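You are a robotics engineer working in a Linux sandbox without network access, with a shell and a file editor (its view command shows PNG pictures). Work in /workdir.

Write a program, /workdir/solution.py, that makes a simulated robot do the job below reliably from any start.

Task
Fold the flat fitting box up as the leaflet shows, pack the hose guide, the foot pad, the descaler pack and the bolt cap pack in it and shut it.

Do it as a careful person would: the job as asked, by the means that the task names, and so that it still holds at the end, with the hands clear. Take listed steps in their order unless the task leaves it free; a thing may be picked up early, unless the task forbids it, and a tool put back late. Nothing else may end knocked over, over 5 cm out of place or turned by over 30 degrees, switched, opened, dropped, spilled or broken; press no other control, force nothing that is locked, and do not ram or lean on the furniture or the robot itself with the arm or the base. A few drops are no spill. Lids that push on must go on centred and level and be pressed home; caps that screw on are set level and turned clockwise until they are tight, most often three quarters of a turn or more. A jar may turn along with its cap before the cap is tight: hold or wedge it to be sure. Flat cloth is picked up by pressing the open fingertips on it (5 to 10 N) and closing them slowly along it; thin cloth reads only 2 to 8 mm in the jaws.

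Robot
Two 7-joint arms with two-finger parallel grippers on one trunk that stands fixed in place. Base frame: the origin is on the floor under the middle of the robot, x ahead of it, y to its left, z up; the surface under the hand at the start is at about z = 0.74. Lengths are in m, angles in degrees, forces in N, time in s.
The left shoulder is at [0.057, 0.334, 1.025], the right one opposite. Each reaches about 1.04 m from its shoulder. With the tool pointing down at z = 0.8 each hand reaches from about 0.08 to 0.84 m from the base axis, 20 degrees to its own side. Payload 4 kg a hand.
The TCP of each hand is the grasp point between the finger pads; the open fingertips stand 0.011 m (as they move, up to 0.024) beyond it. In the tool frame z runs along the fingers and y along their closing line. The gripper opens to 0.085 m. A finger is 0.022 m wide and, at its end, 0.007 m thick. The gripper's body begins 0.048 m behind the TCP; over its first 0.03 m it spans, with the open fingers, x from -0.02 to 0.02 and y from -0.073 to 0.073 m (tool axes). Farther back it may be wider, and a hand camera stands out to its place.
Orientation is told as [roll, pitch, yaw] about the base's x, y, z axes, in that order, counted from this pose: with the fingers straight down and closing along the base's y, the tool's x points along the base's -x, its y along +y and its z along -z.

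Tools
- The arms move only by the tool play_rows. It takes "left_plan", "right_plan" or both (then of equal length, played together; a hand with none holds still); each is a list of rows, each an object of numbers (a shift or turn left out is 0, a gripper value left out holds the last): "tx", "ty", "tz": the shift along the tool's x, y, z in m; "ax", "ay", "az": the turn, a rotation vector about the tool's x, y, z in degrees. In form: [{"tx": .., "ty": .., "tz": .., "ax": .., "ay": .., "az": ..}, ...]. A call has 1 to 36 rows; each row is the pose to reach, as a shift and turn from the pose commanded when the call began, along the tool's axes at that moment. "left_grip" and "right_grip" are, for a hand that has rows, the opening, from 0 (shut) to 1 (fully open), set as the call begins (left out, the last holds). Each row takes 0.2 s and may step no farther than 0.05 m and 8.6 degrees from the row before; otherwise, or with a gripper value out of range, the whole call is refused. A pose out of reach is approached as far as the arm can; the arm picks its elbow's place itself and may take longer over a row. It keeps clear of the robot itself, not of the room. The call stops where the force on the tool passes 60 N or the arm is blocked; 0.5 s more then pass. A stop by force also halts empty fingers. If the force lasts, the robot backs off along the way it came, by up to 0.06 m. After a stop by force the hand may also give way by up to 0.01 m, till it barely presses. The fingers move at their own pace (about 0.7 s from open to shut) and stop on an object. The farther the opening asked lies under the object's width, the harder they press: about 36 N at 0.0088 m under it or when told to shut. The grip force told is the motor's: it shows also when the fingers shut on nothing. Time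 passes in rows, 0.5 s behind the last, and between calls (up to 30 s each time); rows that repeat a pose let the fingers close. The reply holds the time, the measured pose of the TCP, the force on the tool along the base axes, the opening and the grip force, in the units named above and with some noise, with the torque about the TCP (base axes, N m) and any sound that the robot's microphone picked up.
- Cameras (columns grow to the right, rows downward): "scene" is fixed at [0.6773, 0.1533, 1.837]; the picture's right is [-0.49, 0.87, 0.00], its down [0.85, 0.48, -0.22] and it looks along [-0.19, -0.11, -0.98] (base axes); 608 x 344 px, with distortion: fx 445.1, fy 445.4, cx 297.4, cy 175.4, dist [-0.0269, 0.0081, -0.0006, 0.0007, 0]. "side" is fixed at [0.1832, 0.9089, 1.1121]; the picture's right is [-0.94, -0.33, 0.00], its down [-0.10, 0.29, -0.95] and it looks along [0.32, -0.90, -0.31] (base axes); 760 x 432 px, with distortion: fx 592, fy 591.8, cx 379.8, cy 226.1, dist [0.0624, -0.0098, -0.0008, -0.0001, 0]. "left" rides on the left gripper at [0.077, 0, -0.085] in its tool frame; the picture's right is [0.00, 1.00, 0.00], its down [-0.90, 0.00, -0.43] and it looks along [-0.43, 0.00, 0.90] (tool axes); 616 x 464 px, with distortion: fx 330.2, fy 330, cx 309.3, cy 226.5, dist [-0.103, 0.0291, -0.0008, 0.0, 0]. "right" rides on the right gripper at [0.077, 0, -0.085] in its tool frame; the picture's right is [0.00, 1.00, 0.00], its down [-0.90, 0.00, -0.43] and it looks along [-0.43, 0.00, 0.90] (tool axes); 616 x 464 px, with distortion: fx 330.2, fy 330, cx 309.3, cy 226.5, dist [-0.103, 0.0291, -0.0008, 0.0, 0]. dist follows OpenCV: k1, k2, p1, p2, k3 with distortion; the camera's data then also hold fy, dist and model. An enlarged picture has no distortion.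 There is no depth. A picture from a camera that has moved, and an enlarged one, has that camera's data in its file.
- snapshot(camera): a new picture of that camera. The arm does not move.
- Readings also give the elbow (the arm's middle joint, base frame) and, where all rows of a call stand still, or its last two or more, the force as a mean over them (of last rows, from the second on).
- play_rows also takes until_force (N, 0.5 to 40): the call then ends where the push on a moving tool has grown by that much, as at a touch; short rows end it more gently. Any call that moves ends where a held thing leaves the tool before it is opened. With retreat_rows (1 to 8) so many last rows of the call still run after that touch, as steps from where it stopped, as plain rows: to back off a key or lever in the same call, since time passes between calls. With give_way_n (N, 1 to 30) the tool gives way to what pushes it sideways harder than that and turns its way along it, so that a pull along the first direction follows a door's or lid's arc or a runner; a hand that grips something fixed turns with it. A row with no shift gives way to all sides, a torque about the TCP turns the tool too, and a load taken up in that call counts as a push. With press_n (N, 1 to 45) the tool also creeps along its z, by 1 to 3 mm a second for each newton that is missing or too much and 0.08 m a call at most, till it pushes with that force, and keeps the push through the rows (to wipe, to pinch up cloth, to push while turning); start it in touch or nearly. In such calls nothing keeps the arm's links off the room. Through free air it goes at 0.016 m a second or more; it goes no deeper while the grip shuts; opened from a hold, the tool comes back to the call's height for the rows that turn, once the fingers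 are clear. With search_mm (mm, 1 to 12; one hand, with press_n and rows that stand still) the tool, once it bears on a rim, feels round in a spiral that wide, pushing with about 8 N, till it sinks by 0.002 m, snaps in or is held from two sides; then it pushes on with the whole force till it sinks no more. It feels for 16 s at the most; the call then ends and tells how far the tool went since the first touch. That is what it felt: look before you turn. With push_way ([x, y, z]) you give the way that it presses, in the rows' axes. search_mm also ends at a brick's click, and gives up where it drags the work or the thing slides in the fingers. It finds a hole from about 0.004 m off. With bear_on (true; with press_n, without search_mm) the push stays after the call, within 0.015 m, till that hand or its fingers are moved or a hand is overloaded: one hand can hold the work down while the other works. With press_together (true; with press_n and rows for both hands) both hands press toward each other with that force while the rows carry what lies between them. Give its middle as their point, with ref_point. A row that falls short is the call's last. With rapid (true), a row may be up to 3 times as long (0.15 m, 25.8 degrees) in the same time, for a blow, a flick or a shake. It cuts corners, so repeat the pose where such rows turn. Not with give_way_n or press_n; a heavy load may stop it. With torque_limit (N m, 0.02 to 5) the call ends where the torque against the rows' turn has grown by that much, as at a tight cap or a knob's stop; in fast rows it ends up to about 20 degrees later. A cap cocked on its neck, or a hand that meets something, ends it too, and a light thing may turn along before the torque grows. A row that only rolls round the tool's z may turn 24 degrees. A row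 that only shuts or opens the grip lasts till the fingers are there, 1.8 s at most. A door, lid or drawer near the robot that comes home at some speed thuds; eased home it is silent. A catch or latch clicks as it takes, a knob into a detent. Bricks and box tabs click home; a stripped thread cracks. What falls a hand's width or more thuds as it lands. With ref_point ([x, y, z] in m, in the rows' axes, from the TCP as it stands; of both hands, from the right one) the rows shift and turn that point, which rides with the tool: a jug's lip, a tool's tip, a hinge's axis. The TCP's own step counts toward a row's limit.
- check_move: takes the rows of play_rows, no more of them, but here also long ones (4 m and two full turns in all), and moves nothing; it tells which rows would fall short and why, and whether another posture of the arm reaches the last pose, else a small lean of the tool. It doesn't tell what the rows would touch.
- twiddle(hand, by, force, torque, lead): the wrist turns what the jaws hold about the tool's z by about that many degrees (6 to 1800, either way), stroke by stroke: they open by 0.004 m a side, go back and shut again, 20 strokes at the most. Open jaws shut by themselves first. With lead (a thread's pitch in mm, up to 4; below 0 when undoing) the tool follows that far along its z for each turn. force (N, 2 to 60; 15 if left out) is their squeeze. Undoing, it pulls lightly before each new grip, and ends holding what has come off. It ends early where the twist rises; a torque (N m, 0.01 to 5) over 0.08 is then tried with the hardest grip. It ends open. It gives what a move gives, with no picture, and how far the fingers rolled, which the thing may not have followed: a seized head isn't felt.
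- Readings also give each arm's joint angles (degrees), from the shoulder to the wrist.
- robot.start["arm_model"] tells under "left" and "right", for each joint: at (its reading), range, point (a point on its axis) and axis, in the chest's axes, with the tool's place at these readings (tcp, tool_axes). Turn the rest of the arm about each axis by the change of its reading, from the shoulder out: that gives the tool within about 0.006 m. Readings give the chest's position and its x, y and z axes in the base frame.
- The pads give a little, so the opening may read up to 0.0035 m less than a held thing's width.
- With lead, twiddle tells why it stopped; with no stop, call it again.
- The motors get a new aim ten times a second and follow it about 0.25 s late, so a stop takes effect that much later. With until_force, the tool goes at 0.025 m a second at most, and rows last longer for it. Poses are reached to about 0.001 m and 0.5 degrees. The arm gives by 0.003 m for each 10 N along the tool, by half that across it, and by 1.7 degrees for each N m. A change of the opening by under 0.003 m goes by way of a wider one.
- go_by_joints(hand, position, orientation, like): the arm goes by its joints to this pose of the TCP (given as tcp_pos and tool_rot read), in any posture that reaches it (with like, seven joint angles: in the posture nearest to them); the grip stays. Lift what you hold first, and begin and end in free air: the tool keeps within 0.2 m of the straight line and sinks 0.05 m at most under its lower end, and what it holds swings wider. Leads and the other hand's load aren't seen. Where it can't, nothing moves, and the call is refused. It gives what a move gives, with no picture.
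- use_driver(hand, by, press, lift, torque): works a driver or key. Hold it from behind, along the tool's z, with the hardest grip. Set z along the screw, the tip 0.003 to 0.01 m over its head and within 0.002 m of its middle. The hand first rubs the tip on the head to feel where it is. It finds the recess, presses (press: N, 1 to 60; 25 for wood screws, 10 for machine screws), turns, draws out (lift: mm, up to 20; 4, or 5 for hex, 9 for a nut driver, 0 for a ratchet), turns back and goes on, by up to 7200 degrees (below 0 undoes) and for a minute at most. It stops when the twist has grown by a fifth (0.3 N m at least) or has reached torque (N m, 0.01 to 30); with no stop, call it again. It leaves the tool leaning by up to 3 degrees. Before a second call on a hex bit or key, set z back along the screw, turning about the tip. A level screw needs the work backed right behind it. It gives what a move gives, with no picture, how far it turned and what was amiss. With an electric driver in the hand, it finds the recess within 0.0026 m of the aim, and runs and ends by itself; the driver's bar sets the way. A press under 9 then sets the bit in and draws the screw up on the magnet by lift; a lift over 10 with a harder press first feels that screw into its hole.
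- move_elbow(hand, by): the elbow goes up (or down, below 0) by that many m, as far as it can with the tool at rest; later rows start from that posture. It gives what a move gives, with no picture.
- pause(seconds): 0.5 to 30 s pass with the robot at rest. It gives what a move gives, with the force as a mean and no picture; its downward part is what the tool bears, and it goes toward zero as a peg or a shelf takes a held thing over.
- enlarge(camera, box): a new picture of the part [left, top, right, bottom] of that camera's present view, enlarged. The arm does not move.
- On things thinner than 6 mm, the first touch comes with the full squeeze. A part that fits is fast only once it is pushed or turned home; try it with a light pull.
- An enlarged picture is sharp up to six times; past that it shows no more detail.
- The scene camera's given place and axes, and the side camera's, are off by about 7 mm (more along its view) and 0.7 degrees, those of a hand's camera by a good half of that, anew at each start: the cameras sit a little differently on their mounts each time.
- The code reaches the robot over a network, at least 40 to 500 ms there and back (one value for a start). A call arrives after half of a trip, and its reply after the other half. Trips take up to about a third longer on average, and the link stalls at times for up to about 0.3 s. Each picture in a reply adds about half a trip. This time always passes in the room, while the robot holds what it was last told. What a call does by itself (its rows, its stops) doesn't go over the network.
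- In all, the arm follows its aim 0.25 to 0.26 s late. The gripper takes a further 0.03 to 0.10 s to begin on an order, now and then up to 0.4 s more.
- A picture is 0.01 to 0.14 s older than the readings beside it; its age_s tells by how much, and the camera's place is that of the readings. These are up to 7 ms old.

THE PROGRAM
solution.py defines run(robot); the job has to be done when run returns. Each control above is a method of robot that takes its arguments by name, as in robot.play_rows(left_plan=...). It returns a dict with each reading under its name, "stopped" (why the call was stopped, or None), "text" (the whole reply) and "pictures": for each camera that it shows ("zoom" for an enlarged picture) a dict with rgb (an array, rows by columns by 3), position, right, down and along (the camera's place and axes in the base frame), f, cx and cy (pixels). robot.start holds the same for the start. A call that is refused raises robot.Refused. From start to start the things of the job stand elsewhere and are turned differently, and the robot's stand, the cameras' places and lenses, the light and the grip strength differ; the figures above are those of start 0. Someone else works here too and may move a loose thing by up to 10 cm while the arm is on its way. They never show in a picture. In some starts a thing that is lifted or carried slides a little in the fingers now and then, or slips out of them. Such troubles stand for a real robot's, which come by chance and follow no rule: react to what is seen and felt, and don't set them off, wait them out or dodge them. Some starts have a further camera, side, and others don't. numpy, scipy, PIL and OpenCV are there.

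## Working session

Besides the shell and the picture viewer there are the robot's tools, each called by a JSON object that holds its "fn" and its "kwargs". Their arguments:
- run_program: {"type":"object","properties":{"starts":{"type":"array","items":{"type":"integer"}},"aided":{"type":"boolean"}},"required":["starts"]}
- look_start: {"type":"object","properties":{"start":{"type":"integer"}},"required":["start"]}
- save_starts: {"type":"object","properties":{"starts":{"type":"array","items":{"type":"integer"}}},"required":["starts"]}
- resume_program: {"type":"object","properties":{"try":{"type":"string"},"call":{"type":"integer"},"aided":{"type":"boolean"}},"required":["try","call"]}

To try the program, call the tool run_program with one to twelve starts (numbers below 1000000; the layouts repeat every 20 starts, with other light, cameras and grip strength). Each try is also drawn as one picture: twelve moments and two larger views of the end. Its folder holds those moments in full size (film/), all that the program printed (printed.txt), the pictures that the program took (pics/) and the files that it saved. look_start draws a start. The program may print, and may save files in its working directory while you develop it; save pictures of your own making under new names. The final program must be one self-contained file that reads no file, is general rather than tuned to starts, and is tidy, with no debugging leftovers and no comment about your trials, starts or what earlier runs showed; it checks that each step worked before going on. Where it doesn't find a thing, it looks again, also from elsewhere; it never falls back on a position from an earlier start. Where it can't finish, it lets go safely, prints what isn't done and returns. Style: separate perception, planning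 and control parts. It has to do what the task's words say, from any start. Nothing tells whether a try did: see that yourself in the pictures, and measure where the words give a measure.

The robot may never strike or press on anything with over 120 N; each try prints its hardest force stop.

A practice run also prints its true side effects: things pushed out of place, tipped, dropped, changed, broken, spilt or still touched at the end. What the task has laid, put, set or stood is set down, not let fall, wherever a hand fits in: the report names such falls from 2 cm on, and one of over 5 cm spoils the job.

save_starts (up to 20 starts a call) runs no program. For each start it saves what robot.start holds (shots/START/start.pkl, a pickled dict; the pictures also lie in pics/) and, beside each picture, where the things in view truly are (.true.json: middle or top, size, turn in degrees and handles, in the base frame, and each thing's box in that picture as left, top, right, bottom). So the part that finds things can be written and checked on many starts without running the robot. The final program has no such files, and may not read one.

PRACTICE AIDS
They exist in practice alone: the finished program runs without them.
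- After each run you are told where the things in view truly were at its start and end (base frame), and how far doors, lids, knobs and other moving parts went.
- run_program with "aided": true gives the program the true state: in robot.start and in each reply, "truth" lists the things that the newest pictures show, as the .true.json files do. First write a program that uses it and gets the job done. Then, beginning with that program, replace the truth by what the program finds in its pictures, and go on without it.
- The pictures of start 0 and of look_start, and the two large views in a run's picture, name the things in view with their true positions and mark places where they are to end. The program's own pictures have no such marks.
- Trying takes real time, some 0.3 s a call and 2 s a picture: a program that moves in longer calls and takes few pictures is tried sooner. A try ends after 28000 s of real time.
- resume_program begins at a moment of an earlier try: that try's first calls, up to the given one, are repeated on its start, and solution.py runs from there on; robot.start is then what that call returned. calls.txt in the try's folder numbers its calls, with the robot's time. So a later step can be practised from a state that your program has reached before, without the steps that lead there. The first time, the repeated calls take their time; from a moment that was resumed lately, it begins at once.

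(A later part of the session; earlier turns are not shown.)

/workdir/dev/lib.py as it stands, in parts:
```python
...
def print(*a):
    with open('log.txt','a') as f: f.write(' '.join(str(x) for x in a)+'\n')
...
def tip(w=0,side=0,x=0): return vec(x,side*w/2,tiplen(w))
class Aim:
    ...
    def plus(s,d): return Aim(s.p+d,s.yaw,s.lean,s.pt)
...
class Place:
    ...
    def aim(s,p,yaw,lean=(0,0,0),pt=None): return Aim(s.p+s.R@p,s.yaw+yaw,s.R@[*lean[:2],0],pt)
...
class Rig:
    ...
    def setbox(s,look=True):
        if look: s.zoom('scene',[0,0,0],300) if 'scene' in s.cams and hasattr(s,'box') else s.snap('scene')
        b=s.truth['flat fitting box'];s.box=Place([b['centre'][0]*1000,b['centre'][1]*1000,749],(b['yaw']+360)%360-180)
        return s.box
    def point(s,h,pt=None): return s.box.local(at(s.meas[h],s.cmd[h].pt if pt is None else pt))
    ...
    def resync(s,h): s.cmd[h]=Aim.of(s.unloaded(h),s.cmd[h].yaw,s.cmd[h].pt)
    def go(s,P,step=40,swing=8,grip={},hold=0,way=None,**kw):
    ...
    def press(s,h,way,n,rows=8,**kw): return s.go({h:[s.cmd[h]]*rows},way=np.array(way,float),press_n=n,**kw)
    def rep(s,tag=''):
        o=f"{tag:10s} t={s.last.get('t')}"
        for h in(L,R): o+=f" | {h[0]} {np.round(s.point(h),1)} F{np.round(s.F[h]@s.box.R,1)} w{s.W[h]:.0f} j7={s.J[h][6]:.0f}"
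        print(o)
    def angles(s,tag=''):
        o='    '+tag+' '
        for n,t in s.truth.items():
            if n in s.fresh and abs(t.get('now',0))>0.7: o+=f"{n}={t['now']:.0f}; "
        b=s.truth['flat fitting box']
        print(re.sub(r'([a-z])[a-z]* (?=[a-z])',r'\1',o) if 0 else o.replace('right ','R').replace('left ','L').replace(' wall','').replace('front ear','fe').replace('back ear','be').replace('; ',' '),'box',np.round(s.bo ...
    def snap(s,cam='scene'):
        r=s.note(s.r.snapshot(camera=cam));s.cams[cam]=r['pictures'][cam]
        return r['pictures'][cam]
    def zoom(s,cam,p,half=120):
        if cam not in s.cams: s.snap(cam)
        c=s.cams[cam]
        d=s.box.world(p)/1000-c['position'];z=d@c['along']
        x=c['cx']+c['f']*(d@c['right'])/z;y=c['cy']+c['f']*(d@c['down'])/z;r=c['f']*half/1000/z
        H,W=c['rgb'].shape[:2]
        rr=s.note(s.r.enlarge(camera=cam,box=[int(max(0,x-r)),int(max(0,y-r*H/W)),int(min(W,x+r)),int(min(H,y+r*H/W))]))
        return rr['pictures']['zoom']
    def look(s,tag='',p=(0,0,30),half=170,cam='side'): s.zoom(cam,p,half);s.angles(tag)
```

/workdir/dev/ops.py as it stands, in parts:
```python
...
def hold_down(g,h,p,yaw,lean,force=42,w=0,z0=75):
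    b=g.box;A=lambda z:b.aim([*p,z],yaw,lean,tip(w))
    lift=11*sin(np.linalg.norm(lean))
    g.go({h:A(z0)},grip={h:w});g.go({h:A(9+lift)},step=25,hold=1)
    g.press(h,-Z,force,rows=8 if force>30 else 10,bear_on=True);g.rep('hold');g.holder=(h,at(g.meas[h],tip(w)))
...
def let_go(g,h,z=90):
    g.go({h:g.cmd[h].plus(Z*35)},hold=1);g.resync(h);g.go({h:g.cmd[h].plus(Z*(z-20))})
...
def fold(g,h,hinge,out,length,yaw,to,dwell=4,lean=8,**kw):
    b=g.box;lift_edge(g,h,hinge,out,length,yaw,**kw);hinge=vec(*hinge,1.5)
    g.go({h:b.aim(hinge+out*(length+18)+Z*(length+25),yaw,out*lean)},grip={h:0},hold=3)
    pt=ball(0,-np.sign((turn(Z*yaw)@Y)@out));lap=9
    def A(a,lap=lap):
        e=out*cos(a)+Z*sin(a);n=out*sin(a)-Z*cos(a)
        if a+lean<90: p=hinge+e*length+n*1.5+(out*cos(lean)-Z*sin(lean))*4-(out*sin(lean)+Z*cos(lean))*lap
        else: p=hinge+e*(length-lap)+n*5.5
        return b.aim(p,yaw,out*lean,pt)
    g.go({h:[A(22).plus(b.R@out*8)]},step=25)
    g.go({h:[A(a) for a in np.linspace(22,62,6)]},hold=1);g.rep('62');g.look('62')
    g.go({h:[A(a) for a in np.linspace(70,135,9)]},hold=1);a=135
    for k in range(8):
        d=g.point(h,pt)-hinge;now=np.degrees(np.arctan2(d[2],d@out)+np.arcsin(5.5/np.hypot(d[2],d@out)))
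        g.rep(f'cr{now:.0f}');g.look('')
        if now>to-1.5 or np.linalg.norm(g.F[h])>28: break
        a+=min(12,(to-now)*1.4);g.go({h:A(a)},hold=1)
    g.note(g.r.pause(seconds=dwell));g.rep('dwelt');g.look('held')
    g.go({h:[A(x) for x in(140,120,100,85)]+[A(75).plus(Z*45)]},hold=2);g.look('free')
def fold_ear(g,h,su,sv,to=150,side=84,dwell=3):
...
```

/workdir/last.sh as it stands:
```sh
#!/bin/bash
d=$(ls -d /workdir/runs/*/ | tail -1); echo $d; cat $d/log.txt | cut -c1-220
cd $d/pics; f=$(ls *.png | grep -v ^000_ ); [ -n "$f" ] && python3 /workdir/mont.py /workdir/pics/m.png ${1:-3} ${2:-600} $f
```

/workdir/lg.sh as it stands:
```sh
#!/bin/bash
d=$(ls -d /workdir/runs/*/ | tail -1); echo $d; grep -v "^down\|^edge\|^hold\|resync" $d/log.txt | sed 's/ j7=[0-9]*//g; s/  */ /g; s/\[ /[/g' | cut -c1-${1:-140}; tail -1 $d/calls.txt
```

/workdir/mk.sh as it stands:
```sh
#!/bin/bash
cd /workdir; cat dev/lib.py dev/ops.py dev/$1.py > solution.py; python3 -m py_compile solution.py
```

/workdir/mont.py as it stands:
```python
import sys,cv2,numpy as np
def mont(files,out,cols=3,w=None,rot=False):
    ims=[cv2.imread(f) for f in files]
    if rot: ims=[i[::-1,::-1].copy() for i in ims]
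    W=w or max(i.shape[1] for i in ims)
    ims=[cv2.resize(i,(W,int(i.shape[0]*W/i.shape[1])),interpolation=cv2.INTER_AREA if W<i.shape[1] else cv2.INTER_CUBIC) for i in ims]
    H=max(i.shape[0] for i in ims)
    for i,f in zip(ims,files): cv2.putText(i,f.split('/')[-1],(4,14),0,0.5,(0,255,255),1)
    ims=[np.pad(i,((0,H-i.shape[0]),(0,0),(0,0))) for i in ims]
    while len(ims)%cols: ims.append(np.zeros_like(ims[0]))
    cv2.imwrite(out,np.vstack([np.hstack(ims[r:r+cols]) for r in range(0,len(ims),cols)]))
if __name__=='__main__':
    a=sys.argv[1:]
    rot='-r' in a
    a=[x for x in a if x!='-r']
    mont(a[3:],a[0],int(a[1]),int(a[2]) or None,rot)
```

View /workdir/pics/m.png

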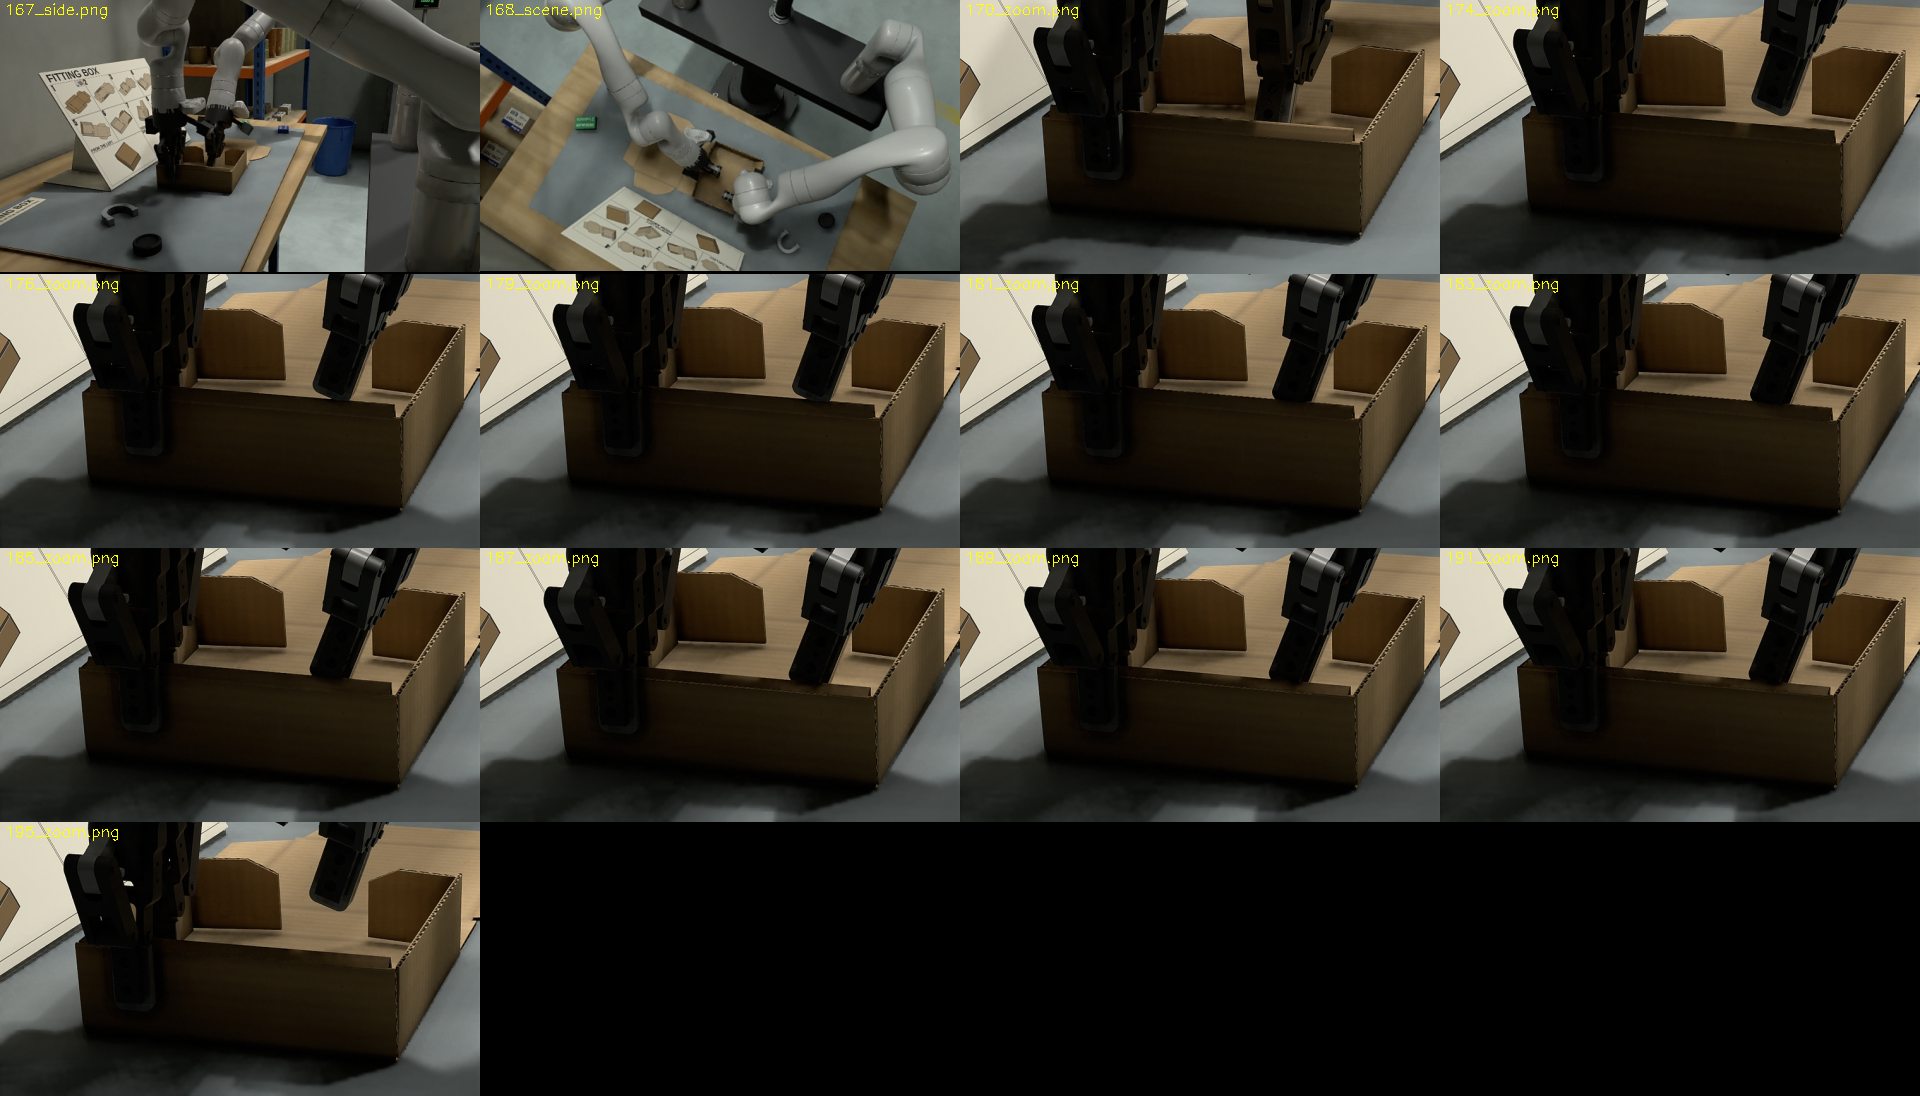

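```bash
cd /workdir; cat > dev/e3.py <<'E'
def run(robot):
    g=Rig(robot);g.snap('side');b=g.setbox();g.angles('start')
    lk=lambda t:(g.rep(t),g.look(t,(0,80,40),110))
    for k in range(7):
        g.go({L:g.cmd[L].plus(-Z*3)},hold=2);lk(f'k{k}')
        if np.linalg.norm(g.F[L])>54: break
    g.go({L:g.cmd[L].plus(Z*20)},hold=2);lk('up');g.resync(L)
    g.go({L:g.cmd[L]},grip={L:30},hold=3);g.go({L:g.cmd[L]},hold=3);lk('open')
E
./mk.sh e3
```

```text
(no output)
```

{"fn": "resume_program", "kwargs": {"try": "029_start0", "call": 166, "aided": true}}

```text
start 0: the program ran to its end; ended at 227 s after 21 calls; force stops 0; side effects: fitbox is still touched; fitbox inner is still touched; picture: runs/032_start0/film.png
truly, at the start (base frame, m): flat fitting box middle [0.544, 0.112, 0.75], turned -177.0 degrees; hose guide middle [0.635, 0.36, 0.757], turned -113.0 degrees; flat fitting box inside top [0.544, 0.11, 0.752], turned -177.0 degrees; foot pad middle [0.516, 0.437, 0.757], turned 99.0 degrees; descaler pack middle [0.615, -0.373, 0.757], turned -59.0 degrees; bolt cap pack middle [0.46, -0.355, 0.757], turned 102.0 degrees; flat fitting box inner wall middle [0.535, 0.279, 0.75], turned to -0.0 degrees (shut 90.0, open 0.0); flat fitting box wall top middle [0.537, 0.25, 0.75], turned to -0.0 degrees (shut 90.0, open 0.0); flat fitting box right front ear middle [0.423, 0.213, 0.75], turned to -0.0 degrees (shut 90.0, open 0.0); flat fitting box front wall middle [0.538, 0.22, 0.75], turned to -0.0 degrees (shut 90.0, open 0.0); flat fitting box right side middle [0.428, 0.106, 0.75], turned to -0.0 degrees (shut 90.0, open 0.0); flat fitting box left front ear middle [0.654, 0.225, 0.75], turned to -0.0 degrees (shut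 90.0, open 0.0); flat fitting box right lid wing middle [0.45, -0.108, 0.75], turned to 0.0 degrees (shut 90.0, open 0.0); flat fitting box left side middle [0.659, 0.118, 0.75], turned to -0.0 degrees (shut 90.0, open 0.0); flat fitting box lid flap middle [0.56, -0.197, 0.75], turned to 0.0 degrees (shut 90.0, open 0.0); flat fitting box lid middle [0.555, -0.099, 0.75], turned to 0.0 degrees (shut 90.0, open 0.0)
truly, at the end (base frame, m): flat fitting box middle [0.555, 0.119, 0.75], turned -174.0 degrees; hose guide middle [0.636, 0.36, 0.757], turned -113.0 degrees; flat fitting box inside top [0.556, 0.117, 0.752], turned -174.0 degrees; foot pad middle [0.517, 0.437, 0.757], turned 99.0 degrees; descaler pack middle [0.616, -0.373, 0.757], turned -60.0 degrees; bolt cap pack middle [0.461, -0.355, 0.757], turned 102.0 degrees; flat fitting box inner wall middle [0.548, 0.188, 0.783], turned to 112.5 degrees (shut 90.0, open 0.0); flat fitting box front wall middle [0.547, 0.2, 0.777], turned to 89.2 degrees (shut 90.0, open 0.0); flat fitting box wall top middle [0.547, 0.198, 0.806], turned to 51.3 degrees (shut 90.0, open 0.0); flat fitting box right front ear middle [0.488, 0.19, 0.777], turned to 89.6 degrees (shut 90.0, open 0.0); flat fitting box right back ear middle [0.504, 0.032, 0.777], turned to 85.3 degrees (shut 90.0, open 0.0); flat fitting box back wall middle [0.567, 0.011, 0.751], turned to 0.4 degrees (shut 90.0, open 0.0); flat fitting box left back ear middle [0.624, 0.045, 0.777], turned to 84.7 degrees (shut 90.0, open 0.0); fitting box kit board middle [0.638, 0.048, 0.744], turned -87.0 degrees; flat fitting box right side middle [0.467, 0.109, 0.777], turned to 89.7 degrees (shut 90.0, open 0.0); flat fitting box left side middle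 [0.644, 0.128, 0.777], turned to 89.4 degrees (shut 90.0, open 0.0)
truly, parts that move: flat fitting box inner wall turns from 90 (shut) to 0 (open) degrees: -0 at the start, -0 to 134 on the way, 112.5 at the end; flat fitting box wall top turns from 90 (shut) to 0 (open) degrees: -0 at the start, -0 to 64 on the way, 51.3 at the end; flat fitting box right front ear turns from 90 (shut) to 0 (open) degrees: -0 at the start, -0 to 90 on the way, 89.6 at the end; flat fitting box front wall turns from 90 (shut) to 0 (open) degrees: -0 at the start, -0 to 90.6 on the way, 89.2 at the end; flat fitting box right side turns from 90 (shut) to 0 (open) degrees: -0 at the start, -0 to 89.7 on the way, 89.7 at the end; flat fitting box left front ear turns from 90 (shut) to 0 (open) degrees: -0 at the start, -0 to 90 on the way, 89.6 at the end; flat fitting box right lid wing turns from 90 (shut) to 0 (open) degrees: 0 at the start, 0 to 0 on the way, 0 at the end; flat fitting box left side turns from 90 (shut) to 0 (open) degrees: -0 at the start, -0 to 89.4 on the way, 89.4 at the end
```

```bash
cd /workdir; ./lg.sh 160; ./last.sh 4 480 >/dev/null
```

```text
/workdir/runs/032_start0/
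 start top=59 inner=120 front=90 Rfe=90 Lfe=90 Rbe=85 Lbe=85 Rside=90 box [0. 0. 1.] 0.0 0
k0 t=213.3 | l [-0.7 78.4 24.2] F[-9.7 6.1 34.4] w9 | r [-3.3 -34.3 3.7] F[-1.6 -2.6 39.2] w0
 k0 top=60 inner=120 front=90 Rfe=90 Lfe=90 Rbe=85 Lbe=85 Rside=90 box [0. 0. 1.] 0.0 0
k1 t=214.6 | l [-0.6 78.2 24.1] F[-9.2 7.5 39.7] w9 | r [-3.3 -34.3 3.7] F[-0.2 -1.5 38.6] w0
 k1 top=60 inner=119 front=90 Rfe=90 Lfe=90 Rbe=85 Lbe=85 Rside=90 box [0. 0. 1.] 0.0 0
k2 t=215.9 | l [-0.5 78.2 24. ] F[-10.2 7.6 46.6] w9 | r [-3.2 -34.4 3.7] F[-0.5 -1.3 38. ] w0
 k2 top=61 inner=119 front=90 Rfe=90 Lfe=90 Rbe=85 Lbe=85 Rside=90 box [0. 0. 1.] 0.0 0
k3 t=217.2 | l [-0.3 78.2 22.9] F[-12. 8.3 50.1] w9 | r [-3.1 -34.4 3.7] F[0.3 -1.3 38.1] w0
 k3 top=61 inner=118 front=90 Rfe=90 Lfe=90 Rbe=85 Lbe=85 Rside=90 box [0. 0. 1.] 0.0 0
k4 t=218.6 | l [0.6 78.1 19.9] F[-12.5 8.1 50.6] w9 | r [-3. -34.5 3.7] F[0.1 -1.4 38.3] w0
 k4 top=62 inner=118 front=90 Rfe=90 Lfe=90 Rbe=85 Lbe=85 Rside=90 box [0. 0. 1.] 0.0 0
k5 t=219.9 | l [1.7 77.8 17.2] F[-11.8 8.8 51. ] w9 | r [-2.9 -34.6 3.7] F[0.3 -1.6 38. ] w0
 k5 top=63 inner=117 front=90 Rfe=90 Lfe=90 Rbe=85 Lbe=85 Rside=90 box [0. 0. 1.] 0.0 0
k6 t=221.2 | l [2.2 77.9 15. ] F[-11.5 8.8 50.7] w9 | r [-2.9 -34.5 3.7] F[0.4 -1.3 38. ] w0
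 k6 top=64 inner=116 front=90 Rfe=90 Lfe=90 Rbe=85 Lbe=85 Rside=90 box [0. 0. 1.] 0.0 0
up t=222.6 | l [2.3 77.9 14.9] F[0. 3. 13.4] w9 | r [-2.8 -34.5 3.7] F[-0.7 -1.8 39.3] w0
 up top=64 inner=116 front=90 Rfe=90 Lfe=90 Rbe=85 Lbe=85 Rside=90 box [0. 0. 1.] 0.0 0
open t=226.7 | l [2.5 77.7 15.5] F[0.5 -1.1 0.7] w30 | r [-2.8 -34.4 3.7] F[-0.9 -1.9 39.4] w0
 open top=51 inner=112 front=89 Rfe=90 Lfe=90 Rbe=85 Lbe=85 Rside=90 box [0. 0. 1.] 0.0 0
187 226.8 s enlarge
```

```bash
cd /workdir; cat > dev/e3.py <<'E'
def run(robot):
    g=Rig(robot);g.snap('side');b=g.setbox();g.angles('start')
    lk=lambda t:(g.rep(t),g.look(t,(0,80,40),130))
    U=52
    C=lambda v,z,w:b.aim([U,v,z],0,Y*0,tip(w))
    g.go({L:C(78,25,9)},grip={L:0},hold=5);lk('w0')
    g.press(L,-Z,35,rows=8,bear_on=True);lk('Lpress')
    let_go(g,R,100);lk('free')
    v=g.point(L)[1]-1
    D=lambda z:b.aim([-52,v,z],0,-X*20)
    g.go({R:[b.aim([-70,0,110],0,-X*20-Y*10),D(100),D(68)]},hold=2);lk('over')
    for n in(15,25,35,45):
        g.press(R,-Z,n,rows=6);lk(f'p{n}')
    g.go({R:g.cmd[R].plus(Z*60)},hold=1)
    g.go({L:g.cmd[L].plus(Z*18)},hold=1);g.resync(L);lk('up')
    g.go({L:g.cmd[L]},grip={L:30},hold=3);g.go({L:g.cmd[L]},hold=3);lk('open')
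E
./mk.sh e3
```

```text
(no output)
```

{"fn": "resume_program", "kwargs": {"try": "030_start0", "call": 137, "aided": true}}

```text
start 0: the program ran to its end; ended at 217 s after 25 calls; force stops 0; side effects: none; picture: runs/033_start0/film.png
truly, at the start (base frame, m): flat fitting box middle [0.544, 0.112, 0.75], turned -177.0 degrees; hose guide middle [0.635, 0.36, 0.757], turned -113.0 degrees; flat fitting box inside top [0.544, 0.11, 0.752], turned -177.0 degrees; foot pad middle [0.516, 0.437, 0.757], turned 99.0 degrees; descaler pack middle [0.615, -0.373, 0.757], turned -59.0 degrees; bolt cap pack middle [0.46, -0.355, 0.757], turned 102.0 degrees; flat fitting box inner wall middle [0.535, 0.279, 0.75], turned to -0.0 degrees (shut 90.0, open 0.0); flat fitting box wall top middle [0.537, 0.25, 0.75], turned to -0.0 degrees (shut 90.0, open 0.0); flat fitting box right front ear middle [0.423, 0.213, 0.75], turned to -0.0 degrees (shut 90.0, open 0.0); flat fitting box front wall middle [0.538, 0.22, 0.75], turned to -0.0 degrees (shut 90.0, open 0.0); flat fitting box right side middle [0.428, 0.106, 0.75], turned to -0.0 degrees (shut 90.0, open 0.0); flat fitting box left front ear middle [0.654, 0.225, 0.75], turned to -0.0 degrees (shut 90.0, open 0.0); flat fitting box right lid wing middle [0.45, -0.108, 0.75], turned to 0.0 degrees (shut 90.0, open 0.0); flat fitting box left side middle [0.659, 0.118, 0.75], turned to -0.0 degrees (shut 90.0, open 0.0); flat fitting box lid flap middle [0.56, -0.197, 0.75], turned to 0.0 degrees (shut 90.0, open 0.0); flat fitting box lid middle [0.555, -0.099, 0.75], turned to 0.0 degrees (shut 90.0, open 0.0)
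truly, at the end (base frame, m): flat fitting box middle [0.555, 0.118, 0.75], turned -174.0 degrees; hose guide middle [0.636, 0.36, 0.757], turned -113.0 degrees; flat fitting box inside top [0.555, 0.116, 0.752], turned -174.0 degrees; foot pad middle [0.517, 0.437, 0.757], turned 99.0 degrees; descaler pack middle [0.616, -0.373, 0.757], turned -60.0 degrees; bolt cap pack middle [0.461, -0.355, 0.757], turned 102.0 degrees; flat fitting box wall top middle [0.547, 0.196, 0.804], turned to 88.0 degrees (shut 90.0, open 0.0); flat fitting box inner wall middle [0.548, 0.192, 0.778], turned to 91.2 degrees (shut 90.0, open 0.0); flat fitting box front wall middle [0.547, 0.199, 0.777], turned to 89.5 degrees (shut 90.0, open 0.0); flat fitting box right front ear middle [0.488, 0.19, 0.777], turned to 89.6 degrees (shut 90.0, open 0.0); flat fitting box left side middle [0.644, 0.127, 0.777], turned to 89.2 degrees (shut 90.0, open 0.0); flat fitting box right side middle [0.466, 0.109, 0.777], turned to 89.4 degrees (shut 90.0, open 0.0); flat fitting box left back ear middle [0.623, 0.043, 0.777], turned to 84.7 degrees (shut 90.0, open 0.0); fitting box kit board middle [0.638, 0.048, 0.744], turned -87.0 degrees; flat fitting box right back ear middle [0.504, 0.031, 0.777], turned to 85.3 degrees (shut 90.0, open 0.0); flat fitting box back wall middle [0.566, 0.01, 0.75], turned to -0.0 degrees (shut 90.0, open 0.0)
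truly, parts that move: flat fitting box inner wall turns from 90 (shut) to 0 (open) degrees: -0 at the start, -0 to 132.6 on the way, 91.2 at the end; flat fitting box wall top turns from 90 (shut) to 0 (open) degrees: -0 at the start, -0 to 89.4 on the way, 88 at the end; flat fitting box right front ear turns from 90 (shut) to 0 (open) degrees: -0 at the start, -0 to 90 on the way, 89.6 at the end; flat fitting box front wall turns from 90 (shut) to 0 (open) degrees: -0 at the start, -0 to 90.6 on the way, 89.5 at the end; flat fitting box right side turns from 90 (shut) to 0 (open) degrees: -0 at the start, -0 to 89.4 on the way, 89.4 at the end; flat fitting box left front ear turns from 90 (shut) to 0 (open) degrees: -0 at the start, -0 to -0 on the way, -0 at the end; flat fitting box right lid wing turns from 90 (shut) to 0 (open) degrees: 0 at the start, 0 to 0 on the way, 0 at the end; flat fitting box left side turns from 90 (shut) to 0 (open) degrees: -0 at the start, -0 to 89.2 on the way, 89.2 at the end
```

```bash
cd /workdir; ./lg.sh 160; ./last.sh 4 480 >/dev/null
```

```text
/workdir/runs/033_start0/
 start top=35 inner=129 front=90 Rbe=85 Lbe=85 Lside=88 Rside=89 Rfe=90 box [0. 0. 1.] 0.0 0
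w0 t=193.1 | l [53. 78.2 25.2] F[3.5 -1.8 1. ] w10 | r [-3. -34. 3.7] F[-2.7 -2.6 38.8] w0
 w0 top=54 inner=124 front=91 Rbe=85 Lbe=85 Lside=89 Rside=89 Rfe=90 box [0. 0. 1.] 0.0 0
Lpress t=195.4 | l [53.2 78.6 24.7] F[-6.4 6.2 34.7] w9 | r [-2.9 -34. 3.7] F[-1.4 -2.7 38.2] w0
 Lpress top=60 inner=120 front=90 Rbe=85 Lbe=85 Lside=89 Rside=89 Rfe=90 box [0. 0. 1.] 0.0 0
free t=199.1 | l [53.7 78.4 24.6] F[-7.2 6.4 35.7] w9 | r [-8.5 -35.7 88.6] F[-0.1 -1. -0.9] w0
 free top=61 inner=119 front=90 Rbe=85 Lbe=85 Lside=89 Rside=89 Rfe=90 box [0. 0. 1.] 0.0 0
over t=202.6 | l [54. 77.9 24.4] F[-7. 4.4 35.1] w9 | r [-49.8 78. 66.2] F[0.3 0. -0.2] w0
 over top=61 inner=119 front=90 Rbe=85 Lbe=85 Lside=89 Rside=89 Rfe=90 box [1. -0.1 1. ] 0.0 0
p15 t=204.5 | l [54.2 78. 24.3] F[-6.2 4.4 34.5] w9 | r [-50.1 79.2 61.7] F[-4. -3.1 14.4] w0
 p15 top=62 inner=117 front=90 Rbe=85 Lbe=85 Lside=89 Rside=89 Rfe=90 box [1. -0.1 2. ] 0.0 0
 >> heard: click, click
p25 t=206.4 | l [54.6 78.4 22.4] F[-6.3 6.3 34.1] w10 | r [-49.6 79.2 60.1] F[-6.4 -6.7 23.7] w0
 p25 top=80 inner=100 front=90 back=-1 Rbe=85 Lbe=85 Lside=89 Rside=89 Rfe=90 box [1. -0.1 3. ] 0.0 1
p35 t=208.4 | l [55. 78.6 22.1] F[-4.2 6.6 33.3] w10 | r [-49.1 79.8 59.9] F[-10.2 -9.7 36.2] w0
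 p35 top=83 inner=98 front=90 back=-1 Rbe=85 Lbe=85 Lside=89 Rside=89 Rfe=90 box [1. -0.1 3. ] 0.0 1
p45 t=210.3 | l [55.3 78.6 21.3] F[-4.5 7.1 33.1] w10 | r [-48.8 80.4 59.3] F[-10.6 -11.9 45.2] w0
 p45 top=88 inner=92 front=90 back=-1 Rbe=85 Lbe=85 Lside=89 Rside=89 Rfe=90 box [1. -0.1 4. ] -1.0 2
up t=212.6 | l [54.8 77.8 21.1] F[1.3 0.6 3.5] w10 | r [-50.9 77.6 82.8] F[0.1 0.3 0.4] w0
 up top=89 inner=91 front=90 Rbe=85 Lbe=85 Lside=89 Rside=89 Rfe=90 box [1. -0.1 2. ] 0.0 0
open t=217.1 | l [54. 78.5 22.2] F[0.1 0.1 -0. ] w30 | r [-50.8 77.6 82.9] F[0.1 -0. 0.1] w0
 open top=88 inner=91 front=90 Rbe=85 Lbe=85 Lside=89 Rside=89 Rfe=90 box [1. -0.1 1. ] 0.0 0
162 217.2 s enlarge
```

```bash
cd /workdir; cp dev/e3.py dev/e3_ridge.py; cat > dev/e5.py <<'E'
def run(robot):
    g=Rig(robot);g.snap('side');b=g.setbox();g.angles('start')
    g.go({L:g.cmd[L].plus(Z*90),R:b.aim([-80,-60,130],0,-X*10)})
    g.go({L:b.aim([0,-100,130],0,Y*35),R:b.aim([0,-280,130],-90)},grip={L:0},hold=2)
    hold_down(g,L,(0,-170),0,Y*35);b=g.setbox()
    g.focus=(0,-200,30)
    fold(g,R,(84.5,-245),X,45,-90,153);b=g.setbox()
    fold(g,R,(-84.5,-245),-X,45,-90,153);b=g.setbox()
    g.go({R:b.aim([0,-330,120],0)},hold=2)
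    fold(g,R,(0,-287.6),-Y,45.4,0,100);g.snap('scene');g.angles('end')
E
python3 - <<'E'
s=open('/workdir/dev/lib.py').read()
s=s.replace("def look(s,tag='',p=(0,0,30),half=170,cam='side'): s.zoom(cam,p,half);s.angles(tag)","def look(s,tag='',p=None,half=170,cam='side'): s.zoom(cam,p or getattr(s,'focus',(0,0,30)),half);s.angles(tag)")
open('/workdir/dev/lib.py','w').write(s)
s=open('/workdir/dev/ops.py').read()
s=s.replace("np.linspace(70,135,9)]},hold=1);a=135","np.linspace(70,min(135,to),9)]},hold=1);a=min(135,to)").replace("for x in(140,120,100,85)]","for x in(140,120,100,85) if x<to]")
open('/workdir/dev/ops.py','w').write(s)
E
./mk.sh e5
```

```text
(no output)
```

{"fn": "resume_program", "kwargs": {"try": "033_start0", "call": 161, "aided": true}}

```text
start 0: the program ran to its end; ended at 318 s after 74 calls; force stops 0; side effects: fitbox lid is still touched; picture: runs/034_start0/film.png
truly, at the start (base frame, m): flat fitting box middle [0.544, 0.112, 0.75], turned -177.0 degrees; hose guide middle [0.635, 0.36, 0.757], turned -113.0 degrees; flat fitting box inside top [0.544, 0.11, 0.752], turned -177.0 degrees; foot pad middle [0.516, 0.437, 0.757], turned 99.0 degrees; descaler pack middle [0.615, -0.373, 0.757], turned -59.0 degrees; bolt cap pack middle [0.46, -0.355, 0.757], turned 102.0 degrees; flat fitting box inner wall middle [0.535, 0.279, 0.75], turned to -0.0 degrees (shut 90.0, open 0.0); flat fitting box wall top middle [0.537, 0.25, 0.75], turned to -0.0 degrees (shut 90.0, open 0.0); flat fitting box right front ear middle [0.423, 0.213, 0.75], turned to -0.0 degrees (shut 90.0, open 0.0); flat fitting box front wall middle [0.538, 0.22, 0.75], turned to -0.0 degrees (shut 90.0, open 0.0); flat fitting box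 right side middle [0.428, 0.106, 0.75], turned to -0.0 degrees (shut 90.0, open 0.0); flat fitting box left front ear middle [0.654, 0.225, 0.75], turned to -0.0 degrees (shut 90.0, open 0.0); flat fitting box right lid wing middle [0.45, -0.108, 0.75], turned to 0.0 degrees (shut 90.0, open 0.0); flat fitting box left side middle [0.659, 0.118, 0.75], turned to -0.0 degrees (shut 90.0, open 0.0); flat fitting box lid flap middle [0.56, -0.197, 0.75], turned to 0.0 degrees (shut 90.0, open 0.0); flat fitting box lid middle [0.555, -0.099, 0.75], turned to 0.0 degrees (shut 90.0, open 0.0)
truly, at the end (base frame, m): flat fitting box middle [0.565, 0.112, 0.75], turned -175.0 degrees; hose guide middle [0.636, 0.36, 0.757], turned -113.0 degrees; flat fitting box inside top [0.565, 0.111, 0.752], turned -175.0 degrees; foot pad middle [0.517, 0.437, 0.757], turned 99.0 degrees; descaler pack middle [0.616, -0.373, 0.757], turned -60.0 degrees; bolt cap pack middle [0.461, -0.355, 0.757], turned 102.0 degrees; flat fitting box back wall middle [0.574, 0.005, 0.75], turned to -0.2 degrees (shut 90.0, open 0.0); flat fitting box lid middle [0.584, -0.098, 0.75], turned to 0.2 degrees (shut 90.0, open 0.0); flat fitting box lid flap middle [0.592, -0.186, 0.769], turned to 57.3 degrees (shut 90.0, open 0.0); flat fitting box right back ear middle [0.512, 0.027, 0.777], turned to 85.2 degrees (shut 90.0, open 0.0); flat fitting box left back ear middle [0.632, 0.037, 0.777], turned to 84.7 degrees (shut 90.0, open 0.0); flat fitting box right lid wing middle [0.499, -0.109, 0.771], turned to 89.2 degrees (shut 90.0, open 0.0); flat fitting box left lid wing middle [0.668, -0.094, 0.771], turned to 90.0 degrees (shut 90.0, open 0.0); fitting box kit board middle [0.639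, 0.048, 0.744], turned -87.0 degrees; flat fitting box right side middle [0.476, 0.104, 0.777], turned to 89.4 degrees (shut 90.0, open 0.0); flat fitting box left side middle [0.654, 0.12, 0.777], turned to 89.2 degrees (shut 90.0, open 0.0)
truly, parts that move: flat fitting box inner wall turns from 90 (shut) to 0 (open) degrees: -0 at the start, -0 to 132.6 on the way, 91.2 at the end; flat fitting box wall top turns from 90 (shut) to 0 (open) degrees: -0 at the start, -0 to 89.4 on the way, 88 at the end; flat fitting box right front ear turns from 90 (shut) to 0 (open) degrees: -0 at the start, -0 to 90 on the way, 89.6 at the end; flat fitting box front wall turns from 90 (shut) to 0 (open) degrees: -0 at the start, -0 to 90.6 on the way, 89.5 at the end; flat fitting box right side turns from 90 (shut) to 0 (open) degrees: -0 at the start, -0 to 89.4 on the way, 89.4 at the end; flat fitting box left front ear turns from 90 (shut) to 0 (open) degrees: -0 at the start, -0 to -0 on the way, -0 at the end; flat fitting box right lid wing turns from 90 (shut) to 0 (open) degrees: 0 at the start, 0 to 153.6 on the way, 89.2 at the end; flat fitting box left side turns from 90 (shut) to 0 (open) degrees: -0 at the start, -0 to 89.2 on the way, 89.2 at the end
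```

```bash
cd /workdir; ./lg.sh 200 | sed 's/Rbe=85 //; s/Lbe=85 //; s/Rside=89 //; s/Lside=89 //; s/front=90 //; s/top=88 //; s/inner=91 //; s/[RL]fe=90 //g'; ./last.sh 6 320 >/dev/null
```

```text
/workdir/runs/034_start0/
 start box [0. 0. 1.] 0.0 0
lifted t=237.3 | l [-0.6 -172.4 4.4] F[-7.4 6.7 40.8] w0 | r [95.1 -245.5 39.5] F[0.6 -0.1 0.3] w85
 lifted Llid wing=28 box [2.7 -3.3 2. ] -1.0 0
 sprung Llid wing=28 box [3.7 -3.4 2. ] -1.0 0
 SHORT right (np.float64(18.448535765858058), np.float64(1.2165519051094367)) [17.4, 79.9, -5.4, 1.8, 3.7, 105.0, 78.1]
 SHORT right (np.float64(31.499856399086013), np.float64(1.0999999999999988)) [17.5, 82.2, -1.7, 2.2, 0.2, 102.4, 78.3]
62 t=245.3 | l [1. -173.5 4.3] F[-5.4 6.4 42.2] w0 | r [112.4 -245.3 37.6] F[6.2 0.7 4.9] w0
 62 Llid wing=60 box [4.6 -4.5 2. ] -1.0 0
cr134 t=248.0 | l [1.1 -173.8 4.3] F[-6. 4.8 40.6] w0 | r [61.8 -244.7 33.3] F[2.8 0.4 1.1] w0
 Llid wing=132 box [5.5 -4.6 2. ] -1.0 0
cr145 t=249.1 | l [1.2 -173.9 4.3] F[-5.3 5.2 40.9] w0 | r [56.1 -245.1 27.9] F[2.5 0.3 0.5] w0
 Llid wing=144 box [5.5 -4.6 2. ] -1.0 0
cr155 t=250.2 | l [1.3 -174.2 4.3] F[-5.1 5.1 39.7] w0 | r [52.4 -244.9 22.4] F[2.5 -2.1 1.3] w0
 Llid wing=154 box [5.5 -4.6 2. ] -1.0 0
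dwelt t=255.0 | l [1.7 -174.6 4.4] F[-5.1 4.1 40.5] w0 | r [51.5 -244.8 22.4] F[2.4 -0.9 1.8] w0
 held Llid wing=155 box [5.4 -5.6 2. ] -1.0 0
 free Llid wing=90 box [6.4 -5.7 2. ] -1.0 0
lifted t=268.3 | l [0.9 -169.5 4.4] F[-0.8 0.5 39.9] w0 | r [-98.8 -244.5 41.3] F[-6.9 -1.4 7.1] w86
 lifted Llid wing=90 Rlid wing=71 box [1. -0.1 2. ] 0.0 0
 sprung Llid wing=90 Rlid wing=34 box [1. -0.1 1. ] 0.0 0
62 t=275.9 | l [1.1 -169.7 4.4] F[-0.4 0.1 39.6] w0 | r [-110.1 -246.5 31.9] F[-2.4 0.6 -1.2] w0
 62 Llid wing=90 Rlid wing=66 box [1. -0.1 1. ] 0.0 0
cr132 t=278.6 | l [1.3 -169.7 4.4] F[-0.3 0.1 39. ] w0 | r [-63.9 -246.2 32.7] F[-4.3 -0.4 1.1] w0
 Llid wing=90 Rlid wing=129 box [1. -0.1 1. ] 0.0 0
cr144 t=279.8 | l [1.4 -169.8 4.3] F[-0.2 0. 39.1] w0 | r [-57.8 -246.1 27.8] F[-3.7 -0.8 0.8] w0
 Llid wing=90 Rlid wing=141 box [1. -0.1 1. ] 0.0 0
cr155 t=280.9 | l [1.6 -169.8 4.3] F[0.1 -0.3 39.3] w0 | r [-53.3 -246.1 21.8] F[-3.2 -0. 3. ] w0
 Llid wing=90 Rlid wing=153 box [1. -0.1 1. ] 0.0 0
dwelt t=285.6 | l [1.7 -169.9 4.3] F[0.4 0. 39.6] w0 | r [-52.9 -246.2 21.7] F[-2.8 0.5 2. ] w0
 held Llid wing=90 Rlid wing=154 box [1. -0.1 1. ] 0.0 0
 free Llid wing=90 Rlid wing=89 box [1. -0.1 1. ] 0.0 0
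lifted t=301.3 | l [0.9 -168.7 4.5] F[-0.3 1.7 41.6] w0 | r [0.9 -299.7 42.3] F[-1.2 -5.7 8.9] w86
 lifted lid flap=75 Llid wing=90 Rlid wing=89 box [0.1 1. 1. ] 0.0 0
 sprung lid flap=35 Llid wing=90 Rlid wing=89 box [0.1 1. 1. ] 0.0 0
62 t=308.9 | l [1. -169. 4.5] F[-0.8 1. 41.2] w0 | r [-0.1 -313.9 31.5] F[-0.5 -3.5 -0.8] w0
 62 lid flap=67 Llid wing=90 Rlid wing=89 box [0. 0. 1.] 0.0 0
cr99 t=311.7 | l [1. -169. 4.5] F[-0.6 1.6 41.5] w0 | r [0.9 -287.6 39. ] F[0.7 -2.7 -0.7] w0
 lid flap=101 Llid wing=90 Rlid wing=89 box [0. 0. 1.] 0.0 0
dwelt t=316.4 | l [1. -169. 4.5] F[-0.3 1.7 41.5] w0 | r [0.5 -287.7 39. ] F[0.8 -1.8 0.9] w0
 held lid flap=101 Llid wing=90 Rlid wing=89 box [1. -0.1 1. ] 0.0 0
 free lid flap=57 Llid wing=90 Rlid wing=89 box [1. -0.1 1. ] 0.0 0
 end lid flap=57 Llid wing=90 Rlid wing=89 box [1. -0.1 1. ] 0.0 0
235 318.3 s snapshot
```

```bash
cd /workdir; cat lay.py; python3 lay.py; python3 - <<'E'
import pickle
s=pickle.load(open('/workdir/shots/0/start.pkl','rb'))
am=s['arm_model']
for h in am:
    print(h, am[h] if not isinstance(am[h],dict) else {k:(v if not isinstance(v,list) or len(str(v))<120 else None) for k,v in am[h].items()})
    for j in am[h].get('joints',[]): print('   ',j)
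E
```

```text
import json,glob,pickle,numpy as np
LAY=[]
for i in range(20):
    T={}
    for f in glob.glob(f'shots/{i}/pics/*.true.json'):
        for t in json.load(open(f))['things']: T[t['name']]=t
    LAY.append(T)
if __name__=='__main__':
  for i,T in enumerate(LAY):
    b=T['flat fitting box'];c=np.array(b['centre'][:2])*1000;a=np.radians(b['yaw']-180)
    Rm=np.array([[np.cos(a),-np.sin(a)],[np.sin(a),np.cos(a)]])
    s=pickle.load(open(f'shots/{i}/start.pkl','rb'));ch=np.array(s['chest position'])*1000
    def d(p,sg):
        w=c+Rm@p;return int(np.linalg.norm([w[0]-57-ch[0],w[1]-334*sg-ch[1],749+5+320-ch[2]]))
    it=' '.join(f"{n[:4]}({Rm.T@(np.array(T[n]['centre'][:2])*1000-c)}".replace('\n','') for n in())
    o=f"{i:2d} {c} z{b['centre'][2]} yaw{(b['yaw']+360)%360-180:4.0f} chest{ch.round()} "
    for n,p in(('farside',(106,0)),('fbear',(125,-110)),('ffear',(125,110)),('fwing',(94,-225)),('flap',(0,-300)),('inner',(0,155))):
        o+=f"| {n} L{d(p,1)} R{d(p,-1)} "
    print(o)
  for i,T in enumerate(LAY):
    b=T['flat fitting box'];c=np.array(b['centre'][:2])*1000;a=np.radians(b['yaw']-180)
    Rm=np.array([[np.cos(a),-np.sin(a)],[np.sin(a),np.cos(a)]])
    print(i,*[f"{n[:4]}{(Rm.T@(np.array(T[n]['centre'][:2])*1000-c)).round()}" for n in('hose guide','foot pad','descaler pack','bolt cap pack') if n in T])
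 0 [544. 112.] z0.75 yaw   3 chest[   0.   -0. 1025.] | farside L633 R746 | fbear L699 R707 | ffear L617 R828 | fwing L740 R636 | flap L726 R525 | inner L486 R769 
 1 [550.  99.] z0.75 yaw   0 chest[   0.   -0. 1025.] | farside L645 R740 | fbear L709 R698 | ffear L632 R824 | fwing L747 R624 | flap L728 R512 | inner L501 R768 
 2 [592. 107.] z0.75 yaw  -4 chest[   0.    0. 1025.] | farside L683 R775 | fbear L739 R728 | ffear L680 R860 | fwing L766 R649 | flap L737 R535 | inner L552 R809 
 3 [523. 104.] z0.75 yaw  -1 chest[   0.   -0. 1025.] | farside L619 R720 | fbear L682 R674 | ffear L607 R807 | fwing L721 R596 | flap L703 R483 | inner L477 R757 
 4 [451.   5.] z0.75 yaw  -4 chest[   0.    0. 1025.] | farside L604 R601 | fbear L680 R558 | ffear L575 R687 | fwing L734 R486 | flap L732 R378 | inner L443 R640 
 5 [511. 103.] z0.75 yaw  -6 chest[   0.    0. 1025.] | farside L611 R704 | fbear L669 R650 | ffear L606 R796 | fwing L701 R564 | flap L679 R447 | inner L478 R756 
 6 [450. 160.] z0.75 yaw   3 chest[  -0.    0. 1025.] | farside L528 R707 | fbear L594 R655 | ffear L517 R798 | fwing L637 R571 | flap L627 R455 | inner L388 R756 
 7 [478.  92.] z0.75 yaw   2 chest[   0.    0. 1025.] | farside L580 R681 | fbear L652 R638 | ffear L558 R766 | fwing L700 R563 | flap L694 R452 | inner L427 R715 
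 8 [489. -52.] z0.75 yaw   3 chest[   0.   -0. 1025.] | farside L660 R611 | fbear L747 R592 | ffear L615 R681 | fwing L811 R543 | flap L820 R450 | inner L485 R610 
 9 [448. 146.] z0.75 yaw  -3 chest[   0.    0. 1025.] | farside L535 R688 | fbear L595 R628 | ffear L530 R783 | fwing L632 R537 | flap L617 R419 | inner L403 R751 
10 [455. 208.] z0.75 yaw  -3 chest[  -0.   -0. 1025.] | farside L523 R737 | fbear L573 R671 | ffear L531 R835 | fwing L599 R574 | flap L574 R455 | inner L410 R807 
11 [434. 205.] z0.75 yaw  -3 chest[  -0.    0. 1025.] | farside L503 R721 | fbear L555 R653 | ffear L510 R820 | fwing L584 R555 | flap L562 R436 | inner L389 R795 
12 [568.  71.] z0.75 yaw  -4 chest[   0.    0. 1025.] | farside L675 R735 | fbear L736 R691 | ffear L665 R819 | fwing L770 R616 | flap L747 R503 | inner L535 R766 
13 [441.  45.] z0.75 yaw  -1 chest[  -0.   -0. 1025.] | farside L571 R620 | fbear L648 R575 | ffear L544 R707 | fwing L702 R500 | flap L701 R390 | inner L412 R661 
14 [497.  77.] z0.75 yaw   1 chest[   0.    0. 1025.] | farside L604 R686 | fbear L675 R644 | ffear L583 R769 | fwing L722 R571 | flap L714 R461 | inner L451 R716 
15 [422. 162.] z0.75 yaw   2 chest[   0.    0. 1025.] | farside L502 R688 | fbear L568 R631 | ffear L491 R781 | fwing L612 R543 | flap L605 R426 | inner L363 R745 
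16 [432.  71.] z0.75 yaw   1 chest[  -0.    0. 1025.] | farside L549 R632 | fbear L626 R585 | ffear L522 R719 | fwing L680 R509 | flap L681 R397 | inner L390 R674 
17 [487.  20.] z0.75 yaw  -2 chest[  -0.    0. 1025.] | farside L625 R642 | fbear L699 R603 | ffear L598 R725 | fwing L750 R533 | flap L745 R425 | inner L466 R671 
18 [440.  61.] z0.75 yaw   2 chest[   0.   -0. 1025.] | farside L560 R632 | fbear L638 R589 | ffear L530 R718 | fwing L694 R517 | flap L696 R407 | inner L398 R668 
19 [463. 122.] z0.75 yaw   0 chest[   0.   -0. 1025.] | farside L556 R687 | fbear L622 R635 | ffear L542 R777 | fwing L665 R553 | flap L655 R437 | inner L412 R735 
0 hose[104. 243.] foot[-11. 326.] desc[  46. -488.] bolt[-108. -462.]
1 hose[-48. 273.] foot[135. 246.] desc[  98. -384.] bolt[ -79. -470.]
2 hose[133. 206.] foot[-147.  245.] desc[ 121. -427.] bolt[-121. -482.]
3 hose[151. 301.] foot[ 19. 277.] desc[ 135. -432.] bolt[-107. -444.]
4 hose[138. 234.] foot[ 38. 375.] desc[ -99. -477.] bolt[ -24. -389.]
5 hose[-28. 240.] foot[-128.  299.] desc[  41. -478.] bolt[ 148. -420.]
6 hose[-148.  218.] foot[-121.  299.] desc[   4. -473.] bolt[ -86. -379.]
7 hose[-143.  273.] foot[ 44. 318.] desc[ 117. -439.] bolt[-148. -336.]
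8 hose[122. 306.] foot[-147.  248.] desc[ 151. -419.] bolt[ -53. -442.]
9 hose[ 31. 283.] foot[113. 296.] desc[  89. -429.] bolt[-105. -476.]
10 hose[122. 225.] foot[  2. 265.] desc[  18. -382.] bolt[ 150. -392.]
11 hose[108. 343.] foot[-159.  208.] desc[ 112. -442.] bolt[-119. -371.]
12 hose[ 42. 265.] foot[-87. 281.] desc[  69. -383.] bolt[ -82. -431.]
13 hose[107. 340.] foot[-74. 345.] desc[-124. -396.] bolt[ -87. -496.]
14 hose[ 75. 307.] foot[-54. 260.] desc[ 140. -443.] bolt[-141. -394.]
15 hose[-31. 305.] foot[-136.  287.] desc[ 150. -436.] bolt[-121. -406.]
16 hose[137. 208.] foot[ 23. 341.] desc[  23. -448.] bolt[ 109. -387.]
17 hose[ 24. 371.] foot[-121.  299.] desc[ 113. -364.] bolt[  55. -497.]
18 hose[-23. 237.] foot[-98. 345.] desc[ -40. -499.] bolt[ -84. -411.]
19 hose[ 90. 229.] foot[-56. 309.] desc[ 116. -382.] bolt[ -91. -390.]
left {'at': [-37.8, 33.43, -73.92, 91.54, 32.53, 79.9, 140.45], 'range': [[-175.0, 175.0], [-126.0, 126.0], [-175.0, 175.0], [2.0, 145.0], [-175.0, 175.0], [-117.0, 117.0], [-175.0, 175.0]], 'point': None, 'axis': None, 'slides': [False, False, False, False, False, False, False], 'tcp': [0.4687, 0.2751, -0.0066], 'tool_axes': [[-1.0, -0.0007, -0.0003], [-0.0007, 1.0, -0.0001], [0.0003, -0.0001, -1.0]]}
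right {'at': [-16.84, 18.81, -55.24, 84.27, 15.42, 84.84, 141.69], 'range': [[-175.0, 175.0], [-126.0, 126.0], [-175.0, 175.0], [2.0, 145.0], [-175.0, 175.0], [-117.0, 117.0], [-175.0, 175.0]], 'point': None, 'axis': None, 'slides': [False, False, False, False, False, False, False], 'tcp': [0.4249, -0.176, 0.0644], 'tool_axes': [[-1.0, 0.0, -0.0012], [0.0, 1.0, 0.001], [0.0012, 0.001, -1.0]]}
```

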